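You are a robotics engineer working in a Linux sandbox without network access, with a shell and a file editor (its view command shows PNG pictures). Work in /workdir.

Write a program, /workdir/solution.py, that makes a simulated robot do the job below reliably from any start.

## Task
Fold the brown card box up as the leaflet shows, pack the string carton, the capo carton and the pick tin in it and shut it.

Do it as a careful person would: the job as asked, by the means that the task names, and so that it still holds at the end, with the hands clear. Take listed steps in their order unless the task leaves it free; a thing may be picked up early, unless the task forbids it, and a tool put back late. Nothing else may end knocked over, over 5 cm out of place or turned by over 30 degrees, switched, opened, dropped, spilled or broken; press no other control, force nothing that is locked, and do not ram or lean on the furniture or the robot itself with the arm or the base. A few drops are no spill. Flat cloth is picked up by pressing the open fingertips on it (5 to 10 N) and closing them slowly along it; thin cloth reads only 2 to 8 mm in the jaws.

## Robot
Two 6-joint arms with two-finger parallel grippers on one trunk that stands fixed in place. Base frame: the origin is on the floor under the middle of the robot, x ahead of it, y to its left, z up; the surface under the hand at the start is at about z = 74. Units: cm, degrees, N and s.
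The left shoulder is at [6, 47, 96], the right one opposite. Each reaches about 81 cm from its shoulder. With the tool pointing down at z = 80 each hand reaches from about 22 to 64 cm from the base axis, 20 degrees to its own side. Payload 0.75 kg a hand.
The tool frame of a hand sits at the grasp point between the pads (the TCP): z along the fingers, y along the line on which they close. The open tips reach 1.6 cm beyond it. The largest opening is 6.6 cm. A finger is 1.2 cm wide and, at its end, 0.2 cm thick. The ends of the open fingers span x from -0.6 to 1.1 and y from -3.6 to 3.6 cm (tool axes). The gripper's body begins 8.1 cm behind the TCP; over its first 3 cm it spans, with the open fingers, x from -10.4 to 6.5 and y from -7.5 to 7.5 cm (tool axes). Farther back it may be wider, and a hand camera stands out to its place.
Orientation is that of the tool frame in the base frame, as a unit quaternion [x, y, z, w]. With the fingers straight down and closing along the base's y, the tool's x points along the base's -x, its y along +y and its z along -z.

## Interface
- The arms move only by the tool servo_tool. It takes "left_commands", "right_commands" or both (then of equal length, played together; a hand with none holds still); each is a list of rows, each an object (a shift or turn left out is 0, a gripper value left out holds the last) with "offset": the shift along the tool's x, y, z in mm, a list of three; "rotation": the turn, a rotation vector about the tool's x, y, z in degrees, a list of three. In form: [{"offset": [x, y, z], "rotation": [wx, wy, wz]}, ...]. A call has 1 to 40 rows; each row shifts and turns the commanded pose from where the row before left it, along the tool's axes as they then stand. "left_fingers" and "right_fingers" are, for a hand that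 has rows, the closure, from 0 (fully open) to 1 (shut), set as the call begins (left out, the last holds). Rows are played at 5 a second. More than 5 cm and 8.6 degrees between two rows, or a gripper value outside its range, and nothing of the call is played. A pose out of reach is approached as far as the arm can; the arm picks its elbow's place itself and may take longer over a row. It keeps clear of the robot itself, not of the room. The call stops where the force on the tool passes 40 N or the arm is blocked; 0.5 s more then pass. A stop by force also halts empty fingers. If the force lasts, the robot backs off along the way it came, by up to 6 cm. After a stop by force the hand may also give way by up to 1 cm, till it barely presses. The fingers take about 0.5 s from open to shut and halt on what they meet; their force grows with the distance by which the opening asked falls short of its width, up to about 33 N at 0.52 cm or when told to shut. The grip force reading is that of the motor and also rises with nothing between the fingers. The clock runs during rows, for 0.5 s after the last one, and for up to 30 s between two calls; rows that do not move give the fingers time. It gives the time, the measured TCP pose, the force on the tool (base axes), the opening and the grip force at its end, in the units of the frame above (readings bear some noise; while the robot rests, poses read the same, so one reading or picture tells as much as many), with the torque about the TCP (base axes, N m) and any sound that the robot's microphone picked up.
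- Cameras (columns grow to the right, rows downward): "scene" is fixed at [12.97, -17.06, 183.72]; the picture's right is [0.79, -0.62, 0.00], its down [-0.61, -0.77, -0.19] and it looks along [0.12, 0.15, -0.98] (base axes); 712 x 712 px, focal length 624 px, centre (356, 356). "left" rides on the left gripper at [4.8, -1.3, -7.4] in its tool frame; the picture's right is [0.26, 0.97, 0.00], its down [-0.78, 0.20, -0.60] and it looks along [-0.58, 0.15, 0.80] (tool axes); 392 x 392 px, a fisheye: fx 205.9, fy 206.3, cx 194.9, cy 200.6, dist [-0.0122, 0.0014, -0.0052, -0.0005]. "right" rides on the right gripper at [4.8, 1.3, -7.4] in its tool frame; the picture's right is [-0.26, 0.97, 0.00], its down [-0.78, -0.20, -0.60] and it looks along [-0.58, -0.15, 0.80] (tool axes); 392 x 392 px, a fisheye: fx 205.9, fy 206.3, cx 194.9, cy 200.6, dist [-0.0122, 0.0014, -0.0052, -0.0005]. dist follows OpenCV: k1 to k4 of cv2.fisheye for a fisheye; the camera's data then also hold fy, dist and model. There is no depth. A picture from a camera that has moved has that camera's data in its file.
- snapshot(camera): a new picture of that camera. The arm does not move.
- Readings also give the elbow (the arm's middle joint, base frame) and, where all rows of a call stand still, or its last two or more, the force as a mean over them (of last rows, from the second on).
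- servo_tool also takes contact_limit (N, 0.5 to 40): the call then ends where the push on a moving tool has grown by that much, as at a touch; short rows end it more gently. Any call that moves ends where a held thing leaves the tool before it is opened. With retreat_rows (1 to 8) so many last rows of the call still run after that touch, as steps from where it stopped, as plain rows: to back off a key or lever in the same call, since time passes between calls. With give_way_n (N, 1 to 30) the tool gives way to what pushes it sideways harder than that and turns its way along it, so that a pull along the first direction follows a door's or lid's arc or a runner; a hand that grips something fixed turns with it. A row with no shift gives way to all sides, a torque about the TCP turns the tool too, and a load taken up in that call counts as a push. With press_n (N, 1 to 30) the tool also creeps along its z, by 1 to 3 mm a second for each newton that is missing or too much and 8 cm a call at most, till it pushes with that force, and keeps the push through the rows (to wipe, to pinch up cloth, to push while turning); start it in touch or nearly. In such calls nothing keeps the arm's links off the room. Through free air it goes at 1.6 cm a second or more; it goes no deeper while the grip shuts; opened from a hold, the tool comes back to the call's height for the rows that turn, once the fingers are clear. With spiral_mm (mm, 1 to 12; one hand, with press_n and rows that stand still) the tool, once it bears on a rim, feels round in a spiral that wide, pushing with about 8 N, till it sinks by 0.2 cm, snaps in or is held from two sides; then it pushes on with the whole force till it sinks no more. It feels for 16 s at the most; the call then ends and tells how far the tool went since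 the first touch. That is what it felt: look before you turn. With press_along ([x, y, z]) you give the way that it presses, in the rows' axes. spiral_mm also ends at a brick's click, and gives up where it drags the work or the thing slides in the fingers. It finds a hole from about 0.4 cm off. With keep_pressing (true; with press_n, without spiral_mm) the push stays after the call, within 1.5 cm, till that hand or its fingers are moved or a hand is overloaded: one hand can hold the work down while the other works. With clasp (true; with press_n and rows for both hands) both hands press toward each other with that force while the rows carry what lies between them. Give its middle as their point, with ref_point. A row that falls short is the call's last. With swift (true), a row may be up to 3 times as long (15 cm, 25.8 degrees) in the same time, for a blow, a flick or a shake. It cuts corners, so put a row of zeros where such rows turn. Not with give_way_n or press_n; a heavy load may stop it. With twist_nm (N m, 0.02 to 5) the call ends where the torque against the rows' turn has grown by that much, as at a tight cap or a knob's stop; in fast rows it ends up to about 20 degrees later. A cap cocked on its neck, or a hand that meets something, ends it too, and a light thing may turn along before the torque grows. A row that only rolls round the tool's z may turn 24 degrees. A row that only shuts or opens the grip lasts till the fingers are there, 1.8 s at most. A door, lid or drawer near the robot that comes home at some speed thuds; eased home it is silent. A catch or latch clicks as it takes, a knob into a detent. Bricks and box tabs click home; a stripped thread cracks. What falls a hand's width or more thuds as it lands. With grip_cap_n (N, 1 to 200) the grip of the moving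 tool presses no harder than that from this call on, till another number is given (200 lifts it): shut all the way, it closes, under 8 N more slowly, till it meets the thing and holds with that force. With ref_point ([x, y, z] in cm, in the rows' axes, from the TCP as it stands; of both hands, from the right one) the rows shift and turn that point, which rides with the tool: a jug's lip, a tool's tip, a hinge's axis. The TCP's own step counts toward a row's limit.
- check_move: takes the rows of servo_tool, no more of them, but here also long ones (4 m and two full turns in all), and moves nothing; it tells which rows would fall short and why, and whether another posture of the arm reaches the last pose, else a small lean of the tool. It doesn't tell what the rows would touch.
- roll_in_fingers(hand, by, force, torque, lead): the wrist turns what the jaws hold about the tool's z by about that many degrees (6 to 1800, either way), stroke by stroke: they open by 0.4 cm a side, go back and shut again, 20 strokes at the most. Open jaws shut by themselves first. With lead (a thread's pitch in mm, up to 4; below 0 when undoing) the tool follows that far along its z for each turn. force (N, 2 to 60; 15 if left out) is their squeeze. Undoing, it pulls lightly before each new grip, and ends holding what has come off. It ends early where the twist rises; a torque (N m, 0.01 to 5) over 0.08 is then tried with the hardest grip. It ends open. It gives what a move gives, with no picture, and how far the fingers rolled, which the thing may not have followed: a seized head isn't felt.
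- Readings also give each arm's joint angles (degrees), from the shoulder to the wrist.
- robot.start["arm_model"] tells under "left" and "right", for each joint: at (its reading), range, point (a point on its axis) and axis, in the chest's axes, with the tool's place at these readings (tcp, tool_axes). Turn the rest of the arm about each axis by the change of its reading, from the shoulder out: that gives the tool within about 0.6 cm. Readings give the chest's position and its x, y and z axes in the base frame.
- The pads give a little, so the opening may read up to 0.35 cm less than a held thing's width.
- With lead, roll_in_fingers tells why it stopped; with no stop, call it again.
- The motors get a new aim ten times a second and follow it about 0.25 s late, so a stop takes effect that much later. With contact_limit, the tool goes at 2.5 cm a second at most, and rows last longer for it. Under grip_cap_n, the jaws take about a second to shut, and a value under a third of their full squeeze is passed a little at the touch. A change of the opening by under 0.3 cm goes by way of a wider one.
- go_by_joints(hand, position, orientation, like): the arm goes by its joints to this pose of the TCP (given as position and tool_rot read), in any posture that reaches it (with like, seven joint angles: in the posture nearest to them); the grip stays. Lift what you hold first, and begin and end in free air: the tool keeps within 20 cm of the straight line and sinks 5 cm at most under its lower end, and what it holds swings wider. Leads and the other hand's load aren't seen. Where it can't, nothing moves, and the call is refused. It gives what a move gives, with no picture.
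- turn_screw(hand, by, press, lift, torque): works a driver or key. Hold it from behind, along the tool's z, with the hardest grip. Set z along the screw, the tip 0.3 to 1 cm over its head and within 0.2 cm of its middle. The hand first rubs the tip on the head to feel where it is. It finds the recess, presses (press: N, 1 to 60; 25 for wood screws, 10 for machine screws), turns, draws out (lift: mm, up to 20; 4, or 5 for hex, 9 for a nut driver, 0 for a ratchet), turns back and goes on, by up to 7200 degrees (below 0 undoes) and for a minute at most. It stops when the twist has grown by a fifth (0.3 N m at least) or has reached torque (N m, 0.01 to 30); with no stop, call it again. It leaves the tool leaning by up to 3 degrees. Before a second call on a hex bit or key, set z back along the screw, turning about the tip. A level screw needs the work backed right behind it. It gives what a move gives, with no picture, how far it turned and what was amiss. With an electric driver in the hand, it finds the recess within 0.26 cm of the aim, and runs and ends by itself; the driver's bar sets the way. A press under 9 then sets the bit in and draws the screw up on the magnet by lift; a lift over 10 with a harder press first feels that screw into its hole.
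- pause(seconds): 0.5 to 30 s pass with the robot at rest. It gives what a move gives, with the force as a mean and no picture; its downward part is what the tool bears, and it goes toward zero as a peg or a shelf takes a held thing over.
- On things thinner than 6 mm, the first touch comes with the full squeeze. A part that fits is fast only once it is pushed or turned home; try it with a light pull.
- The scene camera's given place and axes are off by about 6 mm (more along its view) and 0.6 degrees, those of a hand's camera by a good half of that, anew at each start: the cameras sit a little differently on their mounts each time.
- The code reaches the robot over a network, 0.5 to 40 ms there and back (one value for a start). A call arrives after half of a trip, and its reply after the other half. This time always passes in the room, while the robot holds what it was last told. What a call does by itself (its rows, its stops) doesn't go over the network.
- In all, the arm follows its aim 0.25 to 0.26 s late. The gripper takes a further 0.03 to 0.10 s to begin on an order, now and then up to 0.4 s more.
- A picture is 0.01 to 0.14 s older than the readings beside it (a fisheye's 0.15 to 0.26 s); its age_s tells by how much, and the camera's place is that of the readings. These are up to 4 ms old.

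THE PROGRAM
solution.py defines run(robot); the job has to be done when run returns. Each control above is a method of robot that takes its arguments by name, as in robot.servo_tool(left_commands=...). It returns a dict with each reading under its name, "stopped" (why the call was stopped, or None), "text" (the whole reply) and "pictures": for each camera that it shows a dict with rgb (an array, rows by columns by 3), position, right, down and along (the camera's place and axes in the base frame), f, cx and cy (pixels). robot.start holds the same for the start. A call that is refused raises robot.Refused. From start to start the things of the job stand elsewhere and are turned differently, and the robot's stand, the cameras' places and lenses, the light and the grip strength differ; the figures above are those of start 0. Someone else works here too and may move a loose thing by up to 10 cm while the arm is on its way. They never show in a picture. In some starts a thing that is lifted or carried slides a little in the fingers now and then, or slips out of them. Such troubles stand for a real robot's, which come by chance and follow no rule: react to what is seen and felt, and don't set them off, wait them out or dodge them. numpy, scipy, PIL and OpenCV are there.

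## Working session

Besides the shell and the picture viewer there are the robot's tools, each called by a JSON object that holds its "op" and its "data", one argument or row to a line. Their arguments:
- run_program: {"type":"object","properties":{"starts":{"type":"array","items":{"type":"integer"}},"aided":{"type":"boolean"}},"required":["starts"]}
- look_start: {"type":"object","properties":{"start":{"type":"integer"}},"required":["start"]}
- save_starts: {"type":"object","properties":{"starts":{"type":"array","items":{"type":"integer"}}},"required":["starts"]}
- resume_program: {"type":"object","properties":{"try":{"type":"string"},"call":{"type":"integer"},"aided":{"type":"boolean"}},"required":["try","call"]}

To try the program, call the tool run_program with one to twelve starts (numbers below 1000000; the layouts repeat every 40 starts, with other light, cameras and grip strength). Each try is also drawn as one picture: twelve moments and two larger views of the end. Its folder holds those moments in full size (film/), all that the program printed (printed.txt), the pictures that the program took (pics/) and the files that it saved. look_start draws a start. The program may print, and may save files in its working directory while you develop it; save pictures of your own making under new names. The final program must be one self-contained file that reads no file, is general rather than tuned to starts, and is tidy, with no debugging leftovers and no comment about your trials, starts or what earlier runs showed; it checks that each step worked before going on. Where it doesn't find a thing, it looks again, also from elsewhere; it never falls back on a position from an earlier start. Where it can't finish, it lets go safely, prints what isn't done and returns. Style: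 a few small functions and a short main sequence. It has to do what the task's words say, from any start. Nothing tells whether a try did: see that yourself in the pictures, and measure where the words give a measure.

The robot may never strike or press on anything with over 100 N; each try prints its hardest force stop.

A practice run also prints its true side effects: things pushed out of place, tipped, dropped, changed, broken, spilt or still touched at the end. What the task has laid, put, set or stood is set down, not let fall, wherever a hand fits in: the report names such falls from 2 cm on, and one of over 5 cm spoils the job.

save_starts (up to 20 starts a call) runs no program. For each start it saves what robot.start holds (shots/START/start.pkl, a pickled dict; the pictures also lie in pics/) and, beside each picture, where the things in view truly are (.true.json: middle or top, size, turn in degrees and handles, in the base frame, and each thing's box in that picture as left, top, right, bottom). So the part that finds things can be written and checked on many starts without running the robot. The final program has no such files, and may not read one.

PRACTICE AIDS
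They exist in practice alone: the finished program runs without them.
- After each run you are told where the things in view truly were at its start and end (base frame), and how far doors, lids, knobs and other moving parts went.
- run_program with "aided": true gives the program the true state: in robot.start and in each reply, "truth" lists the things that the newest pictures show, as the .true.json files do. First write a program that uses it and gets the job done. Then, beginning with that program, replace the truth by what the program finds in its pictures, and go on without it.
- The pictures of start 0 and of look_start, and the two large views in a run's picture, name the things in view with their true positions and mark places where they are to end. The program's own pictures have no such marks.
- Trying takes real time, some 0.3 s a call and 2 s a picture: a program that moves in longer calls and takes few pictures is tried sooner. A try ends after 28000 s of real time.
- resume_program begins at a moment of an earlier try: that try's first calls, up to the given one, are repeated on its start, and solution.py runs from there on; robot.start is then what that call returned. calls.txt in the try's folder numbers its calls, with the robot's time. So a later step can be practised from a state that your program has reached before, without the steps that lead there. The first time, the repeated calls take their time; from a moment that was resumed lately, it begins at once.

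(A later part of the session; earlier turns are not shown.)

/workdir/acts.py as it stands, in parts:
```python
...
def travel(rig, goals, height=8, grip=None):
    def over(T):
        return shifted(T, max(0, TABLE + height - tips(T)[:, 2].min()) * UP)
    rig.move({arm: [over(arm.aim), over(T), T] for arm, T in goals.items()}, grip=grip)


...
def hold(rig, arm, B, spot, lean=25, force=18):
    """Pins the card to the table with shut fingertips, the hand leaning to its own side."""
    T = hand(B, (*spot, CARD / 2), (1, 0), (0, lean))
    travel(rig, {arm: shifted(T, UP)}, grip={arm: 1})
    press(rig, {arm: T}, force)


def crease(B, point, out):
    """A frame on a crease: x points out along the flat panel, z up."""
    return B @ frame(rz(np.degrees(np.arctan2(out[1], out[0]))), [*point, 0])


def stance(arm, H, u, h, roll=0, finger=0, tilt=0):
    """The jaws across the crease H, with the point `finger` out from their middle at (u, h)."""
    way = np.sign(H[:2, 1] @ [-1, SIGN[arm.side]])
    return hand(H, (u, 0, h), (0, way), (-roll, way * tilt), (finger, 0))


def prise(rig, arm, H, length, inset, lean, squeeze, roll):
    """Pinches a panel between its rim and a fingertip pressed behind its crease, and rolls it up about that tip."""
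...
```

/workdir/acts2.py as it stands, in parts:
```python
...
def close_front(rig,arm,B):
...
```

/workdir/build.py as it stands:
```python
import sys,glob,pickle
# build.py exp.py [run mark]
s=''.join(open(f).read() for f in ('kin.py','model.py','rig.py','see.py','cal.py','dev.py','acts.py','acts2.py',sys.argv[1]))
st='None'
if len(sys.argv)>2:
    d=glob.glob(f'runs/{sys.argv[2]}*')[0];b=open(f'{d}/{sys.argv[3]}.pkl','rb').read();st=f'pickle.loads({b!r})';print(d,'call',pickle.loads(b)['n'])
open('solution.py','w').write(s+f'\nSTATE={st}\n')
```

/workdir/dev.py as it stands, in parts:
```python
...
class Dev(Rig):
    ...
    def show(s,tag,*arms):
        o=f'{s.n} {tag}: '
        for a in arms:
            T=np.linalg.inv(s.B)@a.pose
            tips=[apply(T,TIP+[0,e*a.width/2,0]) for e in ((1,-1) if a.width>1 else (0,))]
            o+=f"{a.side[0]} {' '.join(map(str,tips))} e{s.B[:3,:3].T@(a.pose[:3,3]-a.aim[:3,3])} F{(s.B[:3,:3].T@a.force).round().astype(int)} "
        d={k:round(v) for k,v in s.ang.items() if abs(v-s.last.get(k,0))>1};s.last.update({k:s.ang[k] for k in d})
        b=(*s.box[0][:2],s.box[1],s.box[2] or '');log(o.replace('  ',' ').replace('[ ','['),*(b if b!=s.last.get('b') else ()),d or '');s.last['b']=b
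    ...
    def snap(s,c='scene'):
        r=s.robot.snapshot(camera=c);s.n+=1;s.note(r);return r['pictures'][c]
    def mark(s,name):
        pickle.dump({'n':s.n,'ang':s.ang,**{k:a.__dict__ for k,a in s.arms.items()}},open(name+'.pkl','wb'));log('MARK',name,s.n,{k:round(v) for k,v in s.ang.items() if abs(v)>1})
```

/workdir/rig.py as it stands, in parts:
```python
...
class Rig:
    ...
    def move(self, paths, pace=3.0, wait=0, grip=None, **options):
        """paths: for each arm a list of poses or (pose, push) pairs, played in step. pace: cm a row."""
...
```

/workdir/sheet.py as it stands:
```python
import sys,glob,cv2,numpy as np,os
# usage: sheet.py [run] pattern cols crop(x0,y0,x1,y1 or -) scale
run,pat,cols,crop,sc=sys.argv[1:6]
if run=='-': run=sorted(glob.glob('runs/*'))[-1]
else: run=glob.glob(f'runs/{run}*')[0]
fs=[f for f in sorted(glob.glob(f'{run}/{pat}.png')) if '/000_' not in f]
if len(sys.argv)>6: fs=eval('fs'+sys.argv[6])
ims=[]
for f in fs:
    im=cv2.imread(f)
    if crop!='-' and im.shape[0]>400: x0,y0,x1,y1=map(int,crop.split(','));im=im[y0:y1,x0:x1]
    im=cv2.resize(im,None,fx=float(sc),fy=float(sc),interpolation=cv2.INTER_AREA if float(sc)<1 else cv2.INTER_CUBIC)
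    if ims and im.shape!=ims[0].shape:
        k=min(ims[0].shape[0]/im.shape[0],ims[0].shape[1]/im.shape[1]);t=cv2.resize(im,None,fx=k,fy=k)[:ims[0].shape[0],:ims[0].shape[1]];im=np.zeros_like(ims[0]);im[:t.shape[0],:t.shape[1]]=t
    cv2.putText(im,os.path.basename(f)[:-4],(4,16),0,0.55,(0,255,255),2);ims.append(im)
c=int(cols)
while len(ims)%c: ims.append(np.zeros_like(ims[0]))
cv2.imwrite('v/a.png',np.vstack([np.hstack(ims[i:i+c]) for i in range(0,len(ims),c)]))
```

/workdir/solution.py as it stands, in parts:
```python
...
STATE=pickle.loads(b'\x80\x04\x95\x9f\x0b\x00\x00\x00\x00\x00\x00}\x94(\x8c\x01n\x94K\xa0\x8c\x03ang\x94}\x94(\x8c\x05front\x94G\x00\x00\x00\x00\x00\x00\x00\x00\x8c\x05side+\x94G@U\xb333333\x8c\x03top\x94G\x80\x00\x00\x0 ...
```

View /workdir/start0/pics/000_scene.png

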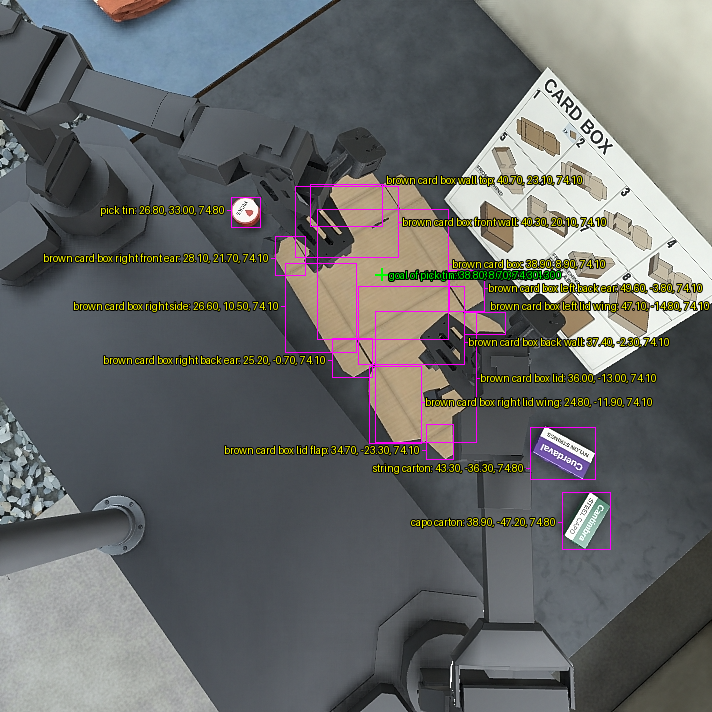

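```bash
cd /workdir && ./L; ls runs/031*/pics; python3 sheet.py 031 'pics/*scene' 3 - 0.7
```

```text
161 start: l [-5.66 -9.62 7.43] [-5.65 -7.13 7.44] e[-0.2  0.02 -0.05] F[0 1 -5] r [0.39 17.28 0.13] e[0.01 0.07 0.01] F[-1 -1 8]  36.9 6.5 167.0  {'side+': 87, 'fear+': 88, 'side-': 86, 'fear-': 89, 'bear+': -24, 'bear-
164 dragged: r [0.1 17.72 0.09] e[-0.04 0.02 -0.01] F[1 1 9]  38.5 3.3 168.0  
174 at: r [-6.51 12.62 3.44] [-13.1  12.6  2.99] e[0.07 0.  0.02] F[2 3 2]  38.4 3.2 168.0  
175 gripped 0.19: r [-9.86 12.6  3.2 ] e[0.02 -0.01 0. ] F[-2 -1 4]  {'bear-': 0}
176 ear 45 w0.2: r [-6.85 11.32 3.43] e[-0.02 -0.03 0.03] F[-1 2 -2]  {'bear-': 45}
177 ear 90 w0.2: r [-5.52 8.29 3.62] e[0.06 -0.02 0.13] F[4 9 0]  {'bear-': 89}
178 ear 154 w0.2: r [-7.92 4.39 3.37] e[0.08 -0.05 0.04] F[7 12 2]  {'front': -1, 'bear-': 152}
179 held: r [-7.96 4.36 3.36] e[0.05 -0.07 0.03] F[5 8 2]  
181 let go: r [-5.52 7.  7.63] [-5.51 9.49 7.63] e[0.09 -0.05 0.14] F[-1 -1 -4]  {'bear-': 90}
186 at: r [6.59 12.52 3.46] [13.18 12.51 2.97] e[0.02 -0.09 0.02] F[-1 -8 -4]  
187 gripped 0.2: r [9.86 12.55 3.18] e[-0.01 -0.05 -0.01] F[-1 -8 0]  {'bear+': 0}
188 ear 45 w0.2: r [6.77 11.32 3.38] e[-0.06 -0.03 -0.03] F[2 9 3]  {'front': 0, 'bear+': 44}
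189 ear 90 w0.21: r [5.45 8.28 3.51] e[-0.13 -0.02 0.01] F[2 9 2]  {'bear+': 89}
190 ear 154 w0.21: r [7.81 4.27 3.34] e[-0.2 -0.16 0.02] F[2 7 1]  {'bear+': 152}
191 held: r [7.84 4.24 3.33] e[-0.16 -0.19 0. ] F[1 5 2]  
193 let go: r [5.45 6.99 7.64] [5.45 9.52 7.63] e[-0.13 -0.05 0.15] F[-1 -1 -3]  {'bear+': 90}
MARK ears 196 {'side+': 86, 'fear+': 88, 'side-': 86, 'fear-': 88, 'bear+': 90, 'bear-': 90}
202 shut w5.77: l [0.18 -19.86 -0.16] [0.2 -14.1  0.1] e[-0.  -0.27 0.01] F[4 -4 20]  38.4 3.6 168.0  
203 rolled w5.66: l [0.28 -19.48  1.93] [0.28 -14.11  0.13] e[0.07 0.09 -0. ] F[8 -11 28]  38.5 3.5 168.0  {'top': 12, 'inner': 12}
206 rest True: l [0.4 -20.24  1.09] [0.37 -13.68  1.09] e[0.06 0.17 -0.21] F[-8 4 -3]  38.5 3.4 168.0  {'top': 1, 'inner': -1}
213 shut w6.3: l [0.58 -19.88  0.05] [0.38 -13.59  0.12] e[0.03 0.07 -0.05] F[2 -1 16]  
214 rolled w4.58: l [0.43 -17.15  2.93] [0.37 -13.51  0.15] e[0.08 0.72 -0.47] F[1 -6 18]  {'inner': 0}
217 rest False: l [0.05 -20.67  1.41] [-0.  -14.08  1.41] e[-0.27 -0.15 0.12] F[-8 4 -5]  38.5 3.3 168.0  
MARK lifted 223 {'side+': 86, 'top': 1, 'fear+': 88, 'side-': 86, 'fear-': 88, 'bear+': 90, 'bear-': 90}
224 ready w0.0: l [-0.16 -21.76  0.65] e[-0.16 -0.11 0.05] F[6 1 4]  38.6 3.5 168.0  
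225 under w0.0: l [-0.28 -19.2  0.62] e[-0.27 -0.15 0.03] F[4 -1 3]  
226 arc 12 w0.0: l [-0.09 -18.25  2.15] e[-0.09 -0.02 0.11] F[-5 0 -6]  
227 arc 28 w0.0: l [-0.09 -16.78  4.7 ] e[-0.09 0.16 0.28] F[-7 0 -6]  
228 arc 45 w0.0: l [-0.02 -14.69  6.68] e[-0.04 0.32 0.31] F[1 -1 -4]  
229 arc 65 w0.0: l [0.04 -12.   8.26] e[0.03 0.33 0.37] F[1 -2 -4]  
230 lean w0.0: l [0.24 -11.84  8.14] e[0.21 0.51 0.24] F[-2 1 2]  
231 open w2.51: l [0.12 -13.06  6.09] [0.15 -11.82  8.27] e[0.18 0.53 0.35] F[-2 1 2]  
232 open w5.0: l [0.14 -14.35  3.79] [0.18 -11.87  8.14] e[0.21 0.49 0.22] F[5 0 3]  
233 push w5.0: l [0.19 -11.05  4.28] [0.24 -8.56 8.62] e[0.24 0.6 0.18] F[2 -1 -4]  
234 push w5.0: l [0.52 -7.22 4.41] [0.62 -4.76 8.75] e[0.5 1.4 0.21] F[5 -1 2]  38.7 3.6 168.0  
236 roll 45 w5.0: l [0.51 -7.8  3.95] [0.58 -4.28 7.5 ] e[0.47 0.83 -0.25] F[0 -1 -4]  
237 roll 30 w5.0: l [0.59 -7.72 3.92] [0.68 -3.4  6.45] e[0.57 0.91 -0.17] F[1 0 -4]  
238 roll 18 w5.0: l [0.67 -7.72 3.67] [0.76 -2.98 5.24] e[0.65 0.9 -0.13] F[7 -5 2]  
239 roll 10 w5.0: l [0.71 -7.69 3.1 ] [0.78 -2.77 4.02] e[0.68 0.93 -0.08] F[8 -6 1]  
240 down 2.0 w3.95: l [0.28 -8.  2.01] [0.31 -4.11 2.73] e[0.25 0.6 0.02] F[-2 2 2]  
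241 down 1.2 w3.0: l [0.28 -8.03 1.2 ] [0.32 -5.08 1.72] e[0.25 0.6 0. ] F[-1 1 3]  
242 down 1.0 w2.01: l [0.35 -8.21 0.79] [0.37 -6.23 1.14] e[0.31 0.43 -0.21] F[-4 4 0]  
246 upright w2.01: l [-0.29 -9.04 1.36] [-0.29 -7.03 1.37] e[-0.12 -0.05 0.16] F[8 -7 2]  38.4 3.3 168.0  
247 shut w0.02: l [-0.37 -8.52 1.26] e[-0.17 0.02 0.06] F[-8 6 -4]  
248 open w3.0: l [-0.26 -10.2  9.17] [-0.25 -7.2  9.15] e[-0.07 -0.16 0.16] F[0 0 -4]  
MARK front 249 {'side+': 86, 'fear+': 88, 'side-': 86, 'fear-': 88, 'bear+': 90, 'bear-': 90}
198_scene.json
198_scene.png
199_scene.json
199_scene.png
202_scene.json
202_scene.png
208_scene.json
208_scene.png
221_scene.json
221_scene.png
234_scene.json
234_scene.png
261_scene.json
261_scene.png
265_scene.json
265_scene.png
277_scene.json
277_scene.png
285_scene.json
285_scene.png
291_scene.json
291_scene.png
```

View /workdir/v/a.png

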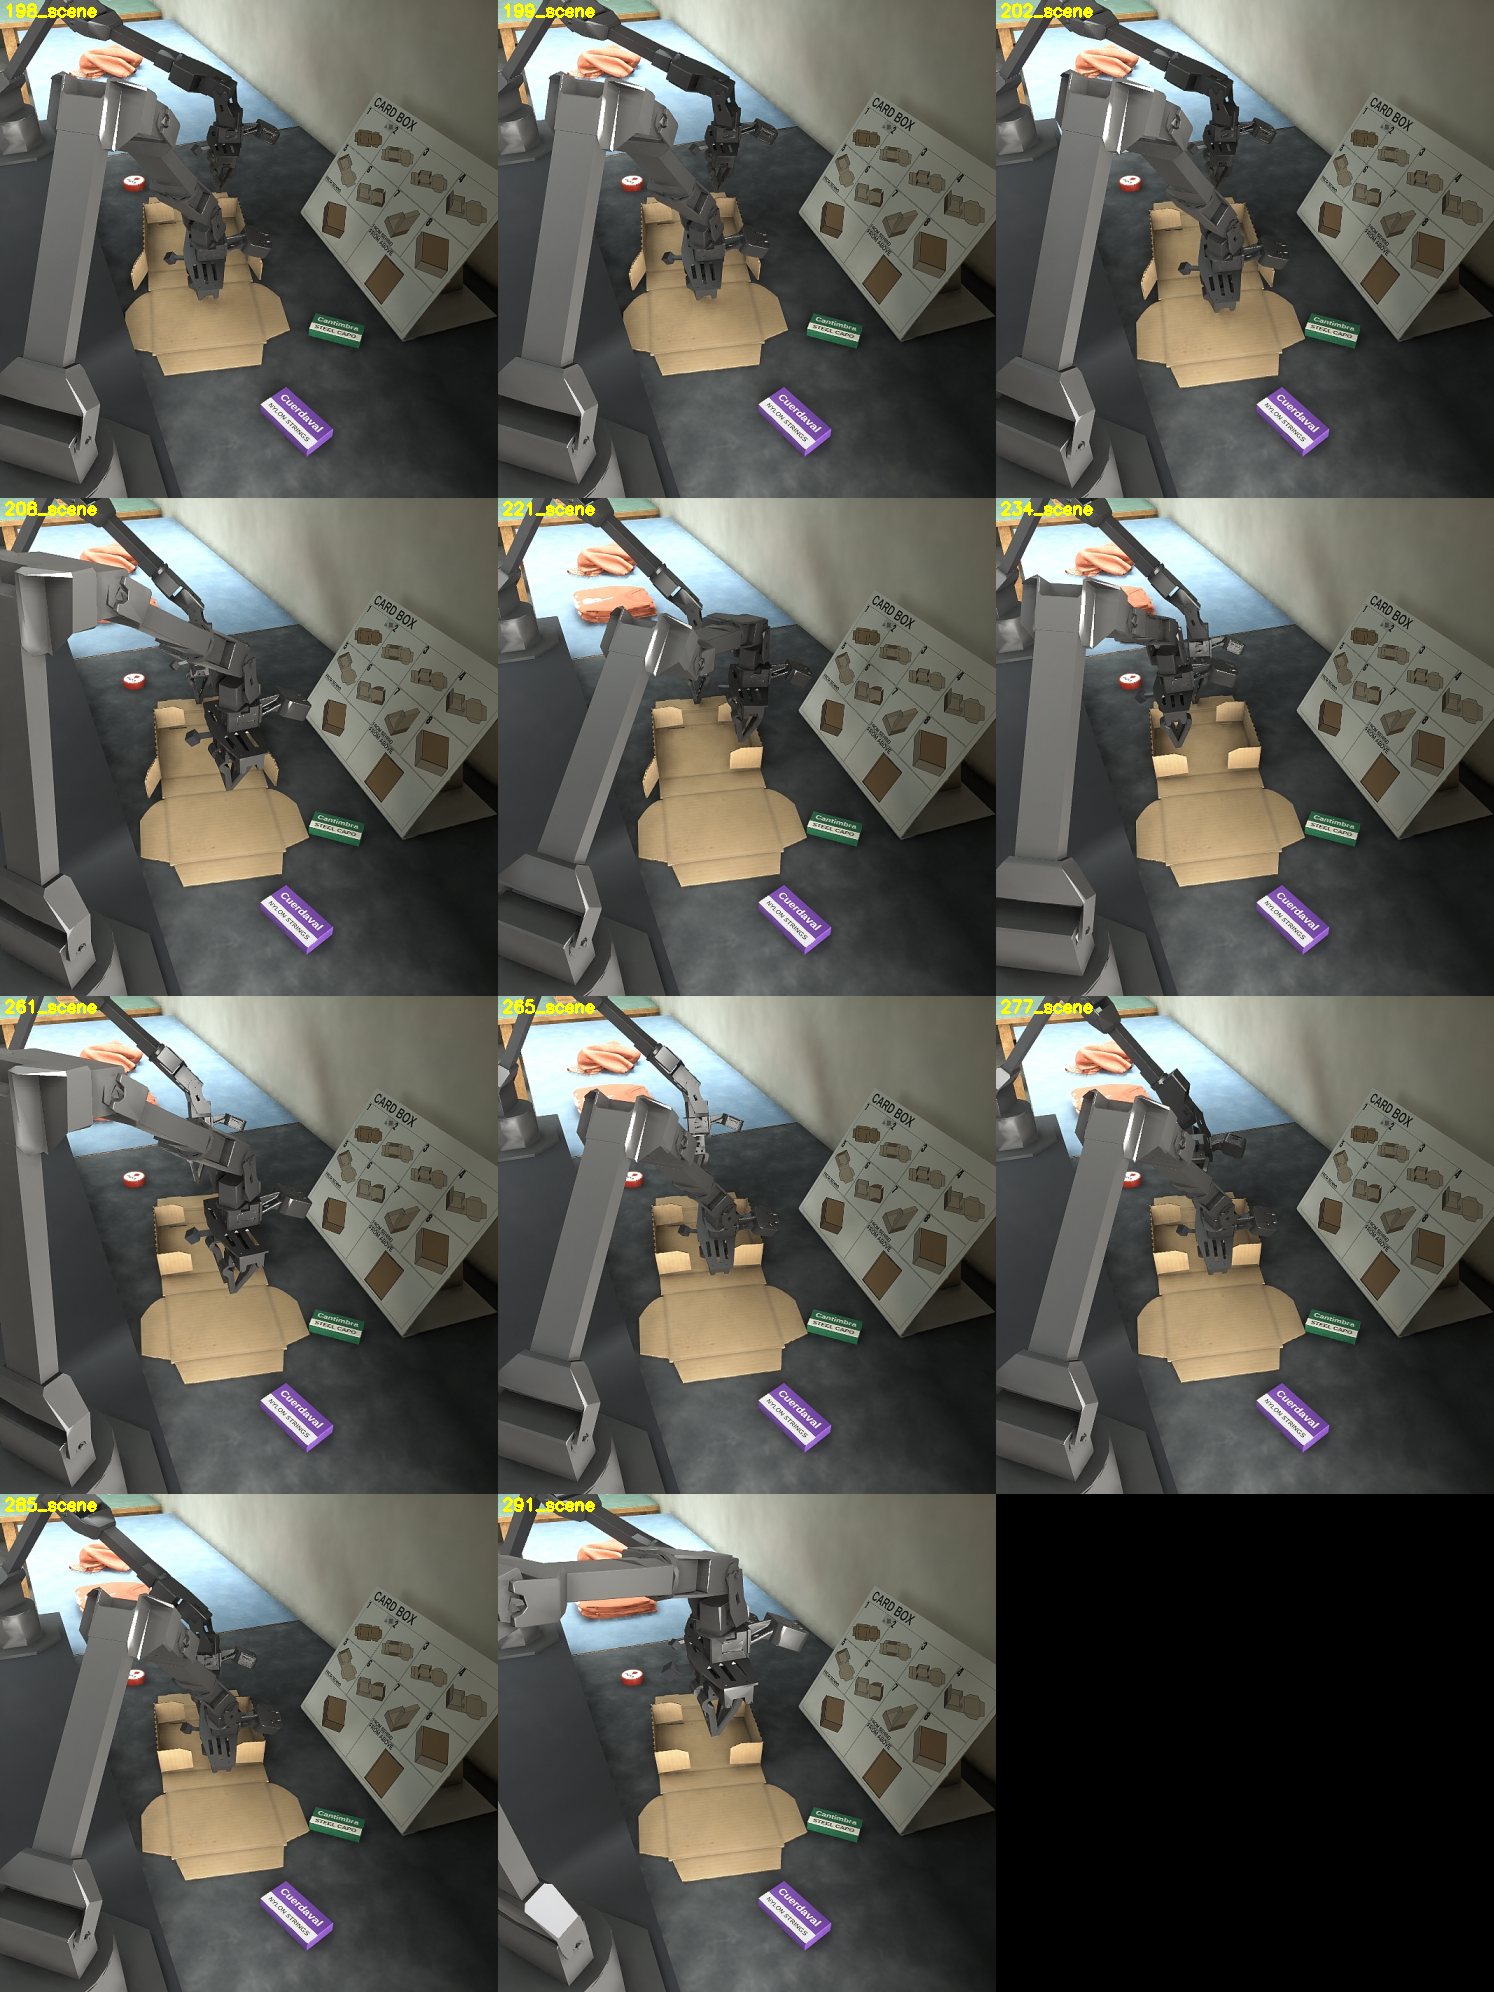

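```bash
cd /workdir && cat runs/024*/log.txt | cut -c1-200 | tail -32; echo; cat runs/025*/log.txt | cut -c1-200 | tail -50; tail -22 runs/025*/solution.py | cut -c1-220 | grep -v STATE=
```

```text
66 roll 12 w5.96 f6.9: l [-14.68 -5.24  1.31] [-8.84 -5.18 0.14] e[0.15 -0.04 0.03] F[-12  5 14]  35.5 6.2 168.0  {'side-': 16}
67 roll 18 w5.89 f5.3: l [-14.44 -5.15  1.9 ] [-8.82 -5.12 0.14] e[0.23 -0.02 0.02] F[-11  4 15]  35.5 6.2 169.0  {'side-': 23}
68 roll 24 w5.86 f7.1: l [-14.18 -5.17  2.52] [-8.8 -5.15 0.18] e[0.23 -0.04 0.07] F[-9 2 18]  {'side-': 30}
69 roll 30 w5.79 f5.9: l [-13.83 -5.15  2.99] [-8.78 -5.13 0.17] e[0.25 -0.03 0.04] F[-8 2 16]  {'side-': 36}
70 roll 35 w4.88 f0.1: l [-12.82 -5.12  2.92] [-8.79 -5.14 0.17] e[0.59 -0.01 -0.19] F[-2 -1 17]  {'side-': 12}
74 rest 12.3: l [-16.1  -5.15  1.52] [-9.51 -5.19 1.48] e[-0.13 -0.15 0.21] F[13 -7 2]  35.5 6.3 169.0  
== pinch inner {'cap': 14, 'cap2': 7, 'P': 20, 'H': 5, 'pace': 0.8}
83 shut w6.03 f12.5: l [-0.24 -19.83 -0.17] [-0.26 -13.81  0.09] e[-0.04 0.  -0.02] F[6 -2 19]  35.5 6.4 169.0  
85 roll 6 w6.01 f7.4: l [-0.22 -19.76  0.73] [-0.26 -13.78  0.1 ] e[-0.01 0.03 0.01] F[5 -9 23]  {'top': 5, 'inner': 5}
86 roll 12 w5.96 f6.8: l [-0.19 -19.63  1.31] [-0.22 -13.79  0.12] e[0.03 0.01 0. ] F[7 -9 24]  {'top': 8, 'inner': 8}
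87 roll 18 w5.94 f6.5: l [-0.23 -19.42  1.93] [-0.26 -13.76  0.14] e[-0.02 0.03 0.03] F[6 -10 24]  {'top': 12, 'inner': 12}
88 roll 24 w5.89 f5.2: l [-0.2 -19.26  2.49] [-0.23 -13.86  0.13] e[-0.01 0.04 0.02] F[6 -10 24]  35.5 6.3 169.0  {'top': 15, 'inner': 15}
89 roll 30 w5.83 f6.6: l [-0.21 -18.92  3.01] [-0.23 -13.84  0.15] e[-0.01 0.05 0.03] F[5 -9 23]  {'top': 17, 'inner': 20}
90 roll 35 w5.79 f5.4: l [-0.24 -18.61  3.43] [-0.26 -13.84  0.14] e[-0.03 0.05 0.03] F[7 -9 25]  {'inner': 26}
91 held: l [-0.25 -18.58  3.43] [-0.27 -13.81  0.14] e[-0.04 0.08 0.03] F[5 -9 25]  
95 rest 9.1: l [-0.2 -20.86  1.41] [-0.22 -14.29  1.4 ] e[-0.19 0.01 0.12] F[-8 4 -4]  35.6 6.2 169.0  {'top': 4, 'inner': 9}
== pinch wing- {'cap': 14, 'cap2': 7, 'P': 20, 'H': 5, 'pace': 0.8}
103 shut w5.3 f10.2: r [-8.25 24.05 0.09] [-13.54 24.15 -0.17] e[-0.41 -0.01 -0.02] F[1 1 14]  35.7 6.1 169.0  
105 roll 6 w5.17 f5.9: r [-8.16 24.17 0.11] [-13.31 24.28  0.6 ] e[0.07 0.01 -0. ] F[-8 -4 16]  35.8 6.2 169.0  {'wing-': 10}
106 roll 12 w5.14 f4.3: r [-8.17 24.15 0.13] [-13.21 24.28  1.16] e[0.02 0.01 0.04] F[-9 -4 18]  {'wing-': 17}
107 roll 18 w4.83 f0.1: r [-8.19 24.13 0.15] [-12.79 24.27  1.62] e[0.13 -0.02 0.02] F[-6 0 18]  {'wing-': 2}
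111 rest 1.7: r [-8.57 23.98 1.37] [-15.1  24.06  1.38] e[-0.06 -0.11 0.1 ] F[5 4 3]  35.8 6.1 169.0  
== pinch flap {'cap': 14, 'cap2': 7, 'P': 20, 'H': 5, 'pace': 0.8}
118 shut w5.73 f10.1: r [0.14 28.8  0.06] [0.14 34.52 -0.16] e[-0.02 -0.09 -0.06] F[3 1 16]  35.8 5.9 169.0  
120 roll 6 w5.68 f6.5: r [0.11 28.87 0.09] [0.11 34.52 0.68] e[-0.02 -0.04 0.01] F[3 9 22]  35.8 6.0 169.0  {'flap': 11}
121 roll 12 w5.63 f5.5: r [0.09 28.87 0.11] [0.09 34.38 1.26] e[-0.05 -0.04 0.02] F[4 10 24]  {'flap': 19}
122 roll 18 w5.54 f7.3: r [0.07 28.86 0.12] [0.08 34.12 1.86] e[-0.05 -0.09 0.04] F[2 10 24]  {'flap': 27}
123 roll 24 w5.47 f5.2: r [0.12 28.87 0.17] [0.13 33.87 2.41] e[-0.05 -0.05 0.08] F[2 8 23]  {'flap': 34}
124 roll 30 w5.37 f5.5: r [0.12 28.82 0.17] [0.13 33.47 2.86] e[-0.04 -0.12 0.07] F[1 10 24]  {'flap': 42}
125 roll 35 w5.24 f7.1: r [0.13 28.85 0.22] [0.14 33.14 3.23] e[-0.04 -0.1  0.11] F[1 9 23]  {'flap': 48}
126 held: r [0.13 28.85 0.22] [0.13 33.13 3.24] e[-0.04 -0.11 0.11] F[1 9 23]  
130 rest 23.6: r [0.19 29.14 1.3 ] [0.17 35.7  1.32] e[0.04 -0.18 0.03] F[-2 -5 -4]  35.8 6.1 169.0  {'flap': 24}

== pinch side- {'cap': 14, 'cap2': 14, 'P': 22, 'H': 8, 'pace': 0.8}
63 shut w6.0 f12.9: l [-14.86 -5.19 -0.18] [-8.86 -5.14 0.07] e[0.03 -0.  -0.02] F[-2 1 18]  35.7 6.2 168.0  
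65 roll 10 w5.94 f12.0: l [-14.71 -5.17  1.07] [-8.84 -5.12 0.12] e[0.14 -0.03 0. ] F[-13  2 20]  35.6 6.2 168.0  {'side-': 14}
66 roll 20 w5.83 f11.8: l [-14.31 -5.15  2.07] [-8.81 -5.11 0.14] e[0.2 -0.01 0.02] F[-12  1 21]  {'side-': 25}
67 roll 28 w4.35 f0.0: l [-13.75 -5.12  2.2 ] [-9.88 -5.13 0.21] e[0.47 -0.01 -0.23] F[-6 -1 18]  34.9 6.2 169.0  {'side-': 8}
71 rest 8.2: l [-16.62 -5.04  1.22] [-10.06 -5.13  1.22] e[0.09 0.05 -0.06] F[13 -8 2]  34.8 6.2 169.0  
== pinch inner {'cap': 14, 'cap2': 14, 'P': 22, 'H': 8, 'pace': 0.8}
81 shut w5.73 f10.9: l [0.28 -19.89 -0.14] [0.3 -14.17  0.13] e[-0.  -0.25 -0.02] F[-1 -1 18]  34.9 6.4 169.0  
83 roll 10 w5.65 f11.6: l [0.07 -19.78  1.04] [0.12 -14.2  0.11] e[-0.02 0.08 -0.04] F[4 -11 23]  34.9 6.3 170.0  {'top': 7, 'inner': 7}
84 roll 20 w5.61 f11.0: l [0.23 -19.43  1.98] [0.25 -14.13  0.12] e[0.01 0.1 -0.03] F[3 -12 25]  35.0 6.3 170.0  {'top': 12, 'inner': 12}
85 roll 28 w5.13 f6.2: l [0.18 -19.19  2.61] [0.22 -14.65  0.22] e[0.11 0.23 -0.02] F[0 -10 21]  34.8 5.9 170.0  {'top': 10, 'inner': 22}
86 roll 35 w5.06 f4.8: l [0.14 -18.85  3.07] [0.19 -14.67  0.21] e[0.07 0.01 0.06] F[5 -14 26]  {'top': 8, 'inner': 31}
87 roll 40 w5.04 f4.3: l [0.16 -18.54  3.43] [0.21 -14.66  0.22] e[0.09 0.01 0.08] F[3 -13 25]  {'inner': 37}
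88 held: l [0.08 -18.52  3.43] [0.15 -14.64  0.2 ] e[0.09 0.03 0.07] F[3 -12 26]  {'top': 6, 'inner': 38}
92 rest 16.5: l [0.06 -21.7  1.5 ] [0.13 -15.11  1.48] e[-0.  -0.02 0.17] F[-6 4 -5]  34.8 5.8 170.0  {'top': 0, 'inner': 16}
== pinch wing- {'cap': 14, 'cap2': 14, 'P': 22, 'H': 8, 'pace': 0.8}
102 shut w6.05 f11.8: r [-7.58 24.24 0.09] [-13.62 24.27 -0.18] e[-0.05 -0.01 -0.02] F[2 0 21]  34.9 5.8 170.0  
104 roll 10 w5.88 f10.7: r [-7.72 24.06 0.1 ] [-13.53 24.06  1.06] e[0.15 -0.03 -0.03] F[-9 -2 20]  35.1 5.8 169.0  {'wing-': 16}
105 roll 20 w5.78 f10.8: r [-7.75 24.05 0.13] [-13.18 24.06  2.09] e[0.11 -0.03 0.03] F[-9 -2 22]  {'wing-': 30}
106 roll 28 w4.4 f0.1: r [-8.61 24.05 0.18] [-12.51 24.02  2.21] e[0.36 -0.02 -0.24] F[-9 -4 17]  34.7 5.9 169.0  {'wing-': 14}
110 rest 14.1: r [-8.98 23.98 1.19] [-15.54 23.89  1.2 ] e[-0.25 -0.03 -0.09] F[5 5 2]  34.5 5.8 169.0  
== pinch flap {'cap': 14, 'cap2': 14, 'P': 22, 'H': 8, 'pace': 0.8}
117 shut w5.34 f10.8: r [0.07 29.22 0.07] [0.1 34.55 -0.2 ] e[-0.03 0.33 -0.05] F[1 3 24]  34.5 5.4 169.0  
119 roll 10 w5.19 f8.0: r [-0.02 29.33 0.09] [0.  34.45 0.93] e[-0.05 -0.02 -0. ] F[4 15 28]  34.5 5.5 169.0  {'flap': 15}
120 roll 20 w5.12 f7.1: r [-0.04 29.31 0.15] [-0.  34.15 1.84] e[-0.06 0.  0.06] F[3 14 28]  {'flap': 27}
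121 roll 28 w5.01 f4.2: r [-0.02 29.31 0.17] [0.02 33.75 2.49] e[-0.07 -0.03 0.08] F[4 15 31]  {'flap': 36}
122 roll 35 w4.92 f2.8: r [0.02 29.27 0.21] [0.06 33.32 3. ] e[-0.04 -0.05 0.12] F[3 13 30]  {'flap': 45}
  ! 123 stopped in row 2 (right hand): the force on the tool passed its limit at 41 N (the readings are from after the stop); the commanded pose is now the measured one
126 rest 17.1: r [0.13 29.77 1.16] [0.12 36.36 1.21] e[0.05 0.14 -0.07] F[-2 -5 -4]  {'flap': 17}
    press(g,{arm:T},12)
    g.move({arm:[(arm.aim,arm.push)]},grip={arm:closure(least)},grip_cap_n=cap if flat else cap2,wait=4);g.show(f'shut w{arm.width} f{g.reading[arm.side+"_finger_force"]}',arm)
    arm.stay();half=arm.width/2
    foot=apply(np.linalg.inv(B)@arm.pose,TIP)-[*(half*out),0];foot[2]+=half*np.sin(np.radians(lean))
    g.move({arm:[(arm.aim,push)]},grip={arm:closure(least)},grip_cap_n=cap2,wait=1)
    for a in rolls:
        g.move({arm:[(hand(B,foot,facing,-a*out,-half*out),push)]},pace=pace);g.show(f'roll {a} w{arm.width} f{g.reading[arm.side+"_finger_force"]}',arm)
        half=arm.width/2
        if arm.width<least+0.15: break
    else: g.move({arm:[(arm.aim,arm.push)]},wait=int(hold*5));g.show('held',arm)
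    g.move({arm:[(arm.aim,-5*UP)]},grip={arm:closure(arm.width+0.4)},grip_cap_n=200)
    g.move({arm:[hand(B,foot+[0,0,1.0],facing,-a*out,-half*out)]},pace=1)
    g.move({arm:[hand(B,foot+[*(0.3*out),1.2],facing,-b*out,-JAW*out) for b in (a/2,0)]},pace=1.5,grip={arm:0});g.snap();g.show(f'rest {g.ang[name]}',arm)
def run(robot):
    g=Dev(robot,STATE);L,R=g.L,g.R;g.snap()
    rolls=(10,20,28,35,40)
    for arm,name,hinge,out,facing,Ln in ((L,'side-',(-9.65,-5),(-1,0),(0,-1),5.35),(L,'inner',(0,-14.62),(0,-1),(1,0),5.25),(R,'wing-',(-9.2,24),(-1,0),(0,1),4.58),(R,'flap',(0,30.26),(0,1),(1,0),4.49)):
        travel(g,{arm:hand(g.B,(*(np.array(hinge)+2*np.array(out)),3),facing)},grip={arm:0});g.snap()
        pinch(g,arm,name,hinge,out,facing,6.2-Ln,rolls,True,3,cap=14,cap2=14,P=22,H=8)
        travel(g,{arm:rest(arm)})
```

```bash
cd /workdir && cat > e17.py <<'E'
def run(robot):
    g=Dev(robot,STATE);L,R=g.L,g.R;g.snap();g.show('start',L,R)
    H=crease(g.B,(0,-14.62),(0,-1))
    travel(g, {L: stance(L, H, 2.3, 2)}, grip={L: 0})
    prise(g, L, H, 5.25, 0.3, 2.5, 13, 20)
    H=crease(g.B,(0,-14.62),(0,-1))
    prise(g, L, H, 5.25, 0.35, 0, 7, 38)
    g.move({L:[stance(L,H,6,3,-20)]});g.snap()
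    hold(g,R,g.B,(0,4.5),lean=28);g.snap()
    g.mark('lifted')
    if g.ang['inner']>8:
        close_front(g,L,g.B);g.snap()
    g.mark('front')
E
python3 build.py e17.py 031 ears
```

```text
runs/031_start32 call 196
```

{"op": "resume_program", "data": {
  "try": "031_start32",
  "call": 196,
  "aided": true
}}

```text
start 32: the program ran to its end; ended at 490 s after 53 calls; force stops 1, the hardest at 40 N; side effects: order box front is still touched; order box inner is still touched; picture: runs/032_start32/film.png
truly, at the start (base frame, cm): brown card box middle [35.5, 6.3, 74.1], turned 168.0 degrees; string carton middle [36.6, -40.9, 74.8], turned -72.0 degrees; brown card box inside top [35.5, 6.1, 74.3], turned 168.0 degrees; capo carton middle [50.9, -27.3, 74.8], turned -43.0 degrees; pick tin middle [30.6, 34.7, 74.8], turned -61.0 degrees; brown card box front wall middle [37.8, 17.4, 74.1], turned to -0.0 degrees (shut 90.0, open 0.0); brown card box right side middle [23.5, 8.8, 74.1], turned to 0.0 degrees (shut 90.0, open 0.0); brown card box wall top middle [38.4, 20.3, 74.1], turned to -0.0 degrees (shut 90.0, open 0.0); brown card box right front ear middle [25.8, 19.8, 74.1], turned to -0.0 degrees (shut 90.0, open 0.0); brown card box back wall middle [33.2, -4.8, 74.1], turned to -0.0 degrees (shut 90.0, open 0.0); brown card box left side middle [47.6, 3.8, 74.1], turned to 0.0 degrees (shut 90.0, open 0.0); brown card box inner wall middle [39.0, 23.2, 74.1], turned to -0.0 degrees (shut 90.0, open 0.0); brown card box lid middle [31.0, -15.4, 74.1], turned to 0.0 degrees (shut 90.0, open 0.0); brown card box left front ear middle [49.8, 14.8, 74.1], turned to -0.0 degrees (shut 90.0, open 0.0); brown card box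 right lid wing middle [19.9, -13.5, 74.1], turned to 0.0 degrees (shut 90.0, open 0.0); brown card box right back ear middle [21.2, -2.3, 74.1], turned to 0.0 degrees (shut 90.0, open 0.0)
truly, at the end (base frame, cm): brown card box middle [39.0, 6.1, 79.5], turned 167.0 degrees; string carton middle [36.6, -40.9, 74.8], turned -72.0 degrees; brown card box inside top [38.9, 5.9, 79.6], turned 167.0 degrees; capo carton middle [51.0, -27.3, 74.8], turned -44.0 degrees; pick tin middle [30.6, 34.7, 74.8], turned -61.0 degrees; brown card box inner wall middle [40.3, 11.8, 84.6], turned to 104.3 degrees (shut 90.0, open 0.0); brown card box front wall middle [40.7, 13.9, 83.9], turned to 87.3 degrees (shut 90.0, open 0.0); brown card box wall top middle [40.6, 13.2, 86.7], turned to 40.2 degrees (shut 90.0, open 0.0); brown card box left front ear middle [47.3, 12.0, 83.9], turned to 89.4 degrees (shut 90.0, open 0.0); brown card box right front ear middle [34.0, 15.0, 83.9], turned to 89.4 degrees (shut 90.0, open 0.0); brown card box left side middle [48.3, 3.4, 82.1], turned to 88.0 degrees (shut 90.0, open 0.0); brown card box right side middle [29.3, 7.7, 82.1], turned to 88.1 degrees (shut 90.0, open 0.0); brown card box left back ear middle [43.7, -4.0, 80.4], turned to 89.4 degrees (shut 90.0, open 0.0); brown card box right back ear middle [30.4, -1.0, 80.4], turned to 89.6 degrees (shut 90.0, open 0.0); brown card box back wall middle [36.5, -4.8, 77.2], turned to 2.4 degrees (shut 90.0, open 0.0); brown card box lid flap middle [31.9, -25.2, 74.4], turned to 0.1 degrees (shut 90.0, open 0.0)
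truly, parts that move: brown card box front wall turns from 90 (shut) to 0 (open) degrees: -0 at the start, -1.2 to 91.4 on the way, 87.3 at the end; brown card box right side turns from 90 (shut) to 0 (open) degrees: 0 at the start, 0 to 88.1 on the way, 88.1 at the end; brown card box wall top turns from 90 (shut) to 0 (open) degrees: -0 at the start, -0.4 to 58.8 on the way, 40.2 at the end; brown card box right front ear turns from 90 (shut) to 0 (open) degrees: -0 at the start, -0 to 110.3 on the way, 89.4 at the end; brown card box back wall turns from 90 (shut) to 0 (open) degrees: -0 at the start, -0.6 to 2.4 on the way, 2.4 at the end; brown card box left side turns from 90 (shut) to 0 (open) degrees: 0 at the start, 0 to 88.1 on the way, 88 at the end; brown card box inner wall turns from 90 (shut) to 0 (open) degrees: -0 at the start, -0 to 120.7 on the way, 104.3 at the end; brown card box lid turns from 90 (shut) to 0 (open) degrees: 0 at the start, -0.3 to 0.1 on the way, -0.3 at the end
```

```bash
cd /workdir && ./L
```

```text
197 start: l [0.1 -17.14  1.94] e[0.11 -0.13 -0.2 ] F[1 0 -4] r [-0.35 26.42 11.81] [-0.87 28.89 11.8 ] e[-0.11 -0.14 -0.05] F[-4 -5 -2]  38.3 3.3 168.0  {'side+': 86, 'fear+': 88, 'side-': 86, 'fear-': 88, 'bear+': 90, 
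203 shut w5.31: l [0.24 -19.85 -0.16] [0.2 -14.55  0.12] e[0.04 0.02 -0.01] F[2 -3 17]  38.4 3.7 168.0  
204 rolled w5.26: l [0.18 -19.4  1.89] [0.15 -14.44  0.12] e[0.13 0.1 0. ] F[10 -12 29]  {'top': 8, 'inner': 16}
  ! 205 stopped in row 2 (left hand): the force on the tool passed its limit at 40 N (the readings are from after the stop); the commanded pose is now the measured one
207 rest True: l [0.18 -20.68  1.11] [0.17 -14.11  1.08] e[0.02 -0.35 -0.2 ] F[-8 3 -5]  38.5 3.5 168.0  {'top': 0, 'inner': 2}
213 shut w5.63: l [0.04 -19.86  0.04] [0.01 -14.23  0.11] e[0.  0.42 -0.04] F[-1 0 16]  
214 rolled w5.42: l [-0.01 -18.41  3.48] [-0.03 -14.13  0.16] e[-0.03 0.17 0.02] F[4 -9 24]  {'top': 13, 'inner': 32}
217 rest True: l [-0.06 -20.43  1.34] [-0.04 -13.82  1.34] e[-0.07 0.24 0.07] F[-7 5 -4]  38.5 3.4 168.0  {'top': 1, 'inner': 12}
MARK lifted 223 {'side+': 86, 'fear+': 87, 'side-': 86, 'inner': 12, 'fear-': 88, 'bear+': 90, 'bear-': 90}
224 ready w0.0: l [-0.04 -21.56  0.52] e[-0.02 0.  -0.07] F[7 1 3]  39.0 4.2 168.0  
225 under w0.0: l [-0.18 -19.64  0.38] e[-0.25 -0.7 -0.21] F[-3 -4 0]  39.1 4.2 168.0  
226 arc 12 w0.0: l [-0.2 -19.19  1.91] e[-0.26 -1.08 -0.12] F[-5 -6 -4]  {'front': 2, 'top': 6, 'inner': 22}
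227 arc 28 w0.0: l [-0.28 -17.66  4.47] e[-0.34 -0.83 0.06] F[-4 -6 -4]  {'front': 10, 'top': 13, 'inner': 31}
228 arc 45 w0.0: l [-0.3 -15.39  6.46] e[-0.37 -0.5  0.1 ] F[1 -4 -4]  {'front': 26, 'top': 14, 'inner': 36}
229 arc 65 w0.0: l [-0.15 -12.24  7.95] e[-0.22 -0.03 0.07] F[-2 -2 -5]  {'front': 57, 'top': 8, 'inner': 25}
230 lean w0.0: l [0.13 -12.2  7.88] e[0.05 0.04 -0.01] F[1 -2 3]  {'front': 59, 'top': 6, 'inner': 24}
231 open w2.49: l [0.03 -13.22  6. ] [0.05 -11.98  8.17] e[-0.03 0.25 0.26] F[0 -1 3]  {'front': 61}
232 open w5.0: l [0.26 -14.5  3.75] [0.28 -12.01  8.09] e[0.12 0.23 0.18] F[5 -1 4]  {'inner': 22}
233 push w4.96: l [0.11 -11.37  4.21] [0.16 -8.88 8.5 ] e[0.05 0.16 0.1 ] F[1 -2 -3]  {'front': 82, 'fear+': 89}
234 push w5.04: l [0.07 -8.85 4.13] [0.07 -6.34 8.5 ] e[-0.12 -0.23 -0.05] F[10 -13  7]  39.2 4.2 168.0  {'front': 91, 'top': 11, 'fear+': 110, 'inner': 30, 'fear-': 110}
236 roll 45 w4.99: l [-0.03 -8.92 4.1 ] [-0.05 -5.39 7.62] e[-0.21 -0.31 -0.11] F[3 -7 0]  {'top': 24, 'inner': 36}
237 roll 30 w5.03: l [-0.09 -8.89 3.98] [-0.12 -4.54 6.51] e[-0.28 -0.28 -0.11] F[3 -7 -1]  {'top': 42}
238 roll 18 w5.08: l [-0.13 -8.88 3.94] [-0.19 -4.05 5.52] e[-0.33 -0.24 0.15] F[8 -10  7]  {'top': 56}
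239 roll 10 w4.99: l [-0.28 -8.84 4.04] [-0.32 -3.93 4.96] e[-0.47 -0.26 0.87] F[12 -14 16]  {'top': 51, 'fear+': 109, 'inner': 49, 'fear-': 109}
240 down 2.0 w4.54: l [-0.32 -8.85 3.72] [-0.33 -4.39 4.56] e[-0.52 0.  1.8 ] F[5 -8 24]  39.2 4.2 167.0  {'top': 35, 'fear+': 106, 'inner': 73, 'fear-': 105}
241 down 1.2 w3.09: l [-0.46 -8.94 1.71] [-0.51 -5.9  2.25] e[-0.69 -0.3  0.52] F[-2 -4 10]  {'side+': 88, 'top': 53, 'fear+': 92, 'side-': 88, 'inner': 94, 'fear-': 92}
  ! 242 stopped in row 1 (left hand): the held thing left the tool; the commanded pose is now the measured one
242 down 1.0 w2.11: l [-0.43 -8.98 1.32] [-0.46 -6.91 1.7 ] e[0. 0. 0.] F[-2 1 0]  {'front': 89, 'top': 49, 'fear+': 90, 'inner': 113, 'fear-': 90}
246 upright w2.08: l [-0.34 -8.94 1.33] [-0.34 -6.86 1.33] e[-0.35 -0.56 0.13] F[6 -6 4]  39.1 4.5 168.0  {'inner': 116}
247 shut w0.83: l [-0.39 -8.51 1.2 ] e[-0.19 -0.34 0. ] F[-8 5 -3]  38.8 4.3 167.0  {'front': 90, 'top': 59, 'inner': 121}
248 open w3.01: l [-0.38 -8.55 8.87] [-0.4 -5.54 8.84] e[-0.01 -0.36 -0.15] F[0 1 -5]  38.9 5.8 167.0 11 {'front': 88, 'top': 41, 'back': 1, 'inner': 109}
MARK front 249 {'front': 88, 'side+': 88, 'top': 40, 'fear+': 89, 'back': 2, 'side-': 88, 'inner': 106, 'fear-': 89, 'bear+': 90, 'bear-': 89}
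```

```bash
cd /workdir && python3 sheet.py 032 'pics/*scene' 3 150,200,450,500 1.5 '[-3:]'; cp v/a.png v/b.png; ls runs/021*/pics | grep png | head -30; python3 sheet.py 021 'pics/*left' 3 - 1.3 '[:3]'; python3 - <<'E'
import cv2,numpy as np
a,b=cv2.imread('v/a.png'),cv2.imread('v/b.png')
w=max(a.shape[1],b.shape[1]);f=lambda i:np.pad(i,((0,0),(0,w-i.shape[1]),(0,0)))
cv2.imwrite('v/a.png',np.vstack([f(a),f(b)]))
E
```

```text
000_left.png
000_right.png
000_scene.png
004_left.png
007_left.png
009_left.png
012_left.png
014_left.png
017_left.png
019_left.png
022_left.png
025_right.png
028_right.png
030_right.png
033_right.png
036_right.png
039_right.png
041_right.png
044_right.png
```

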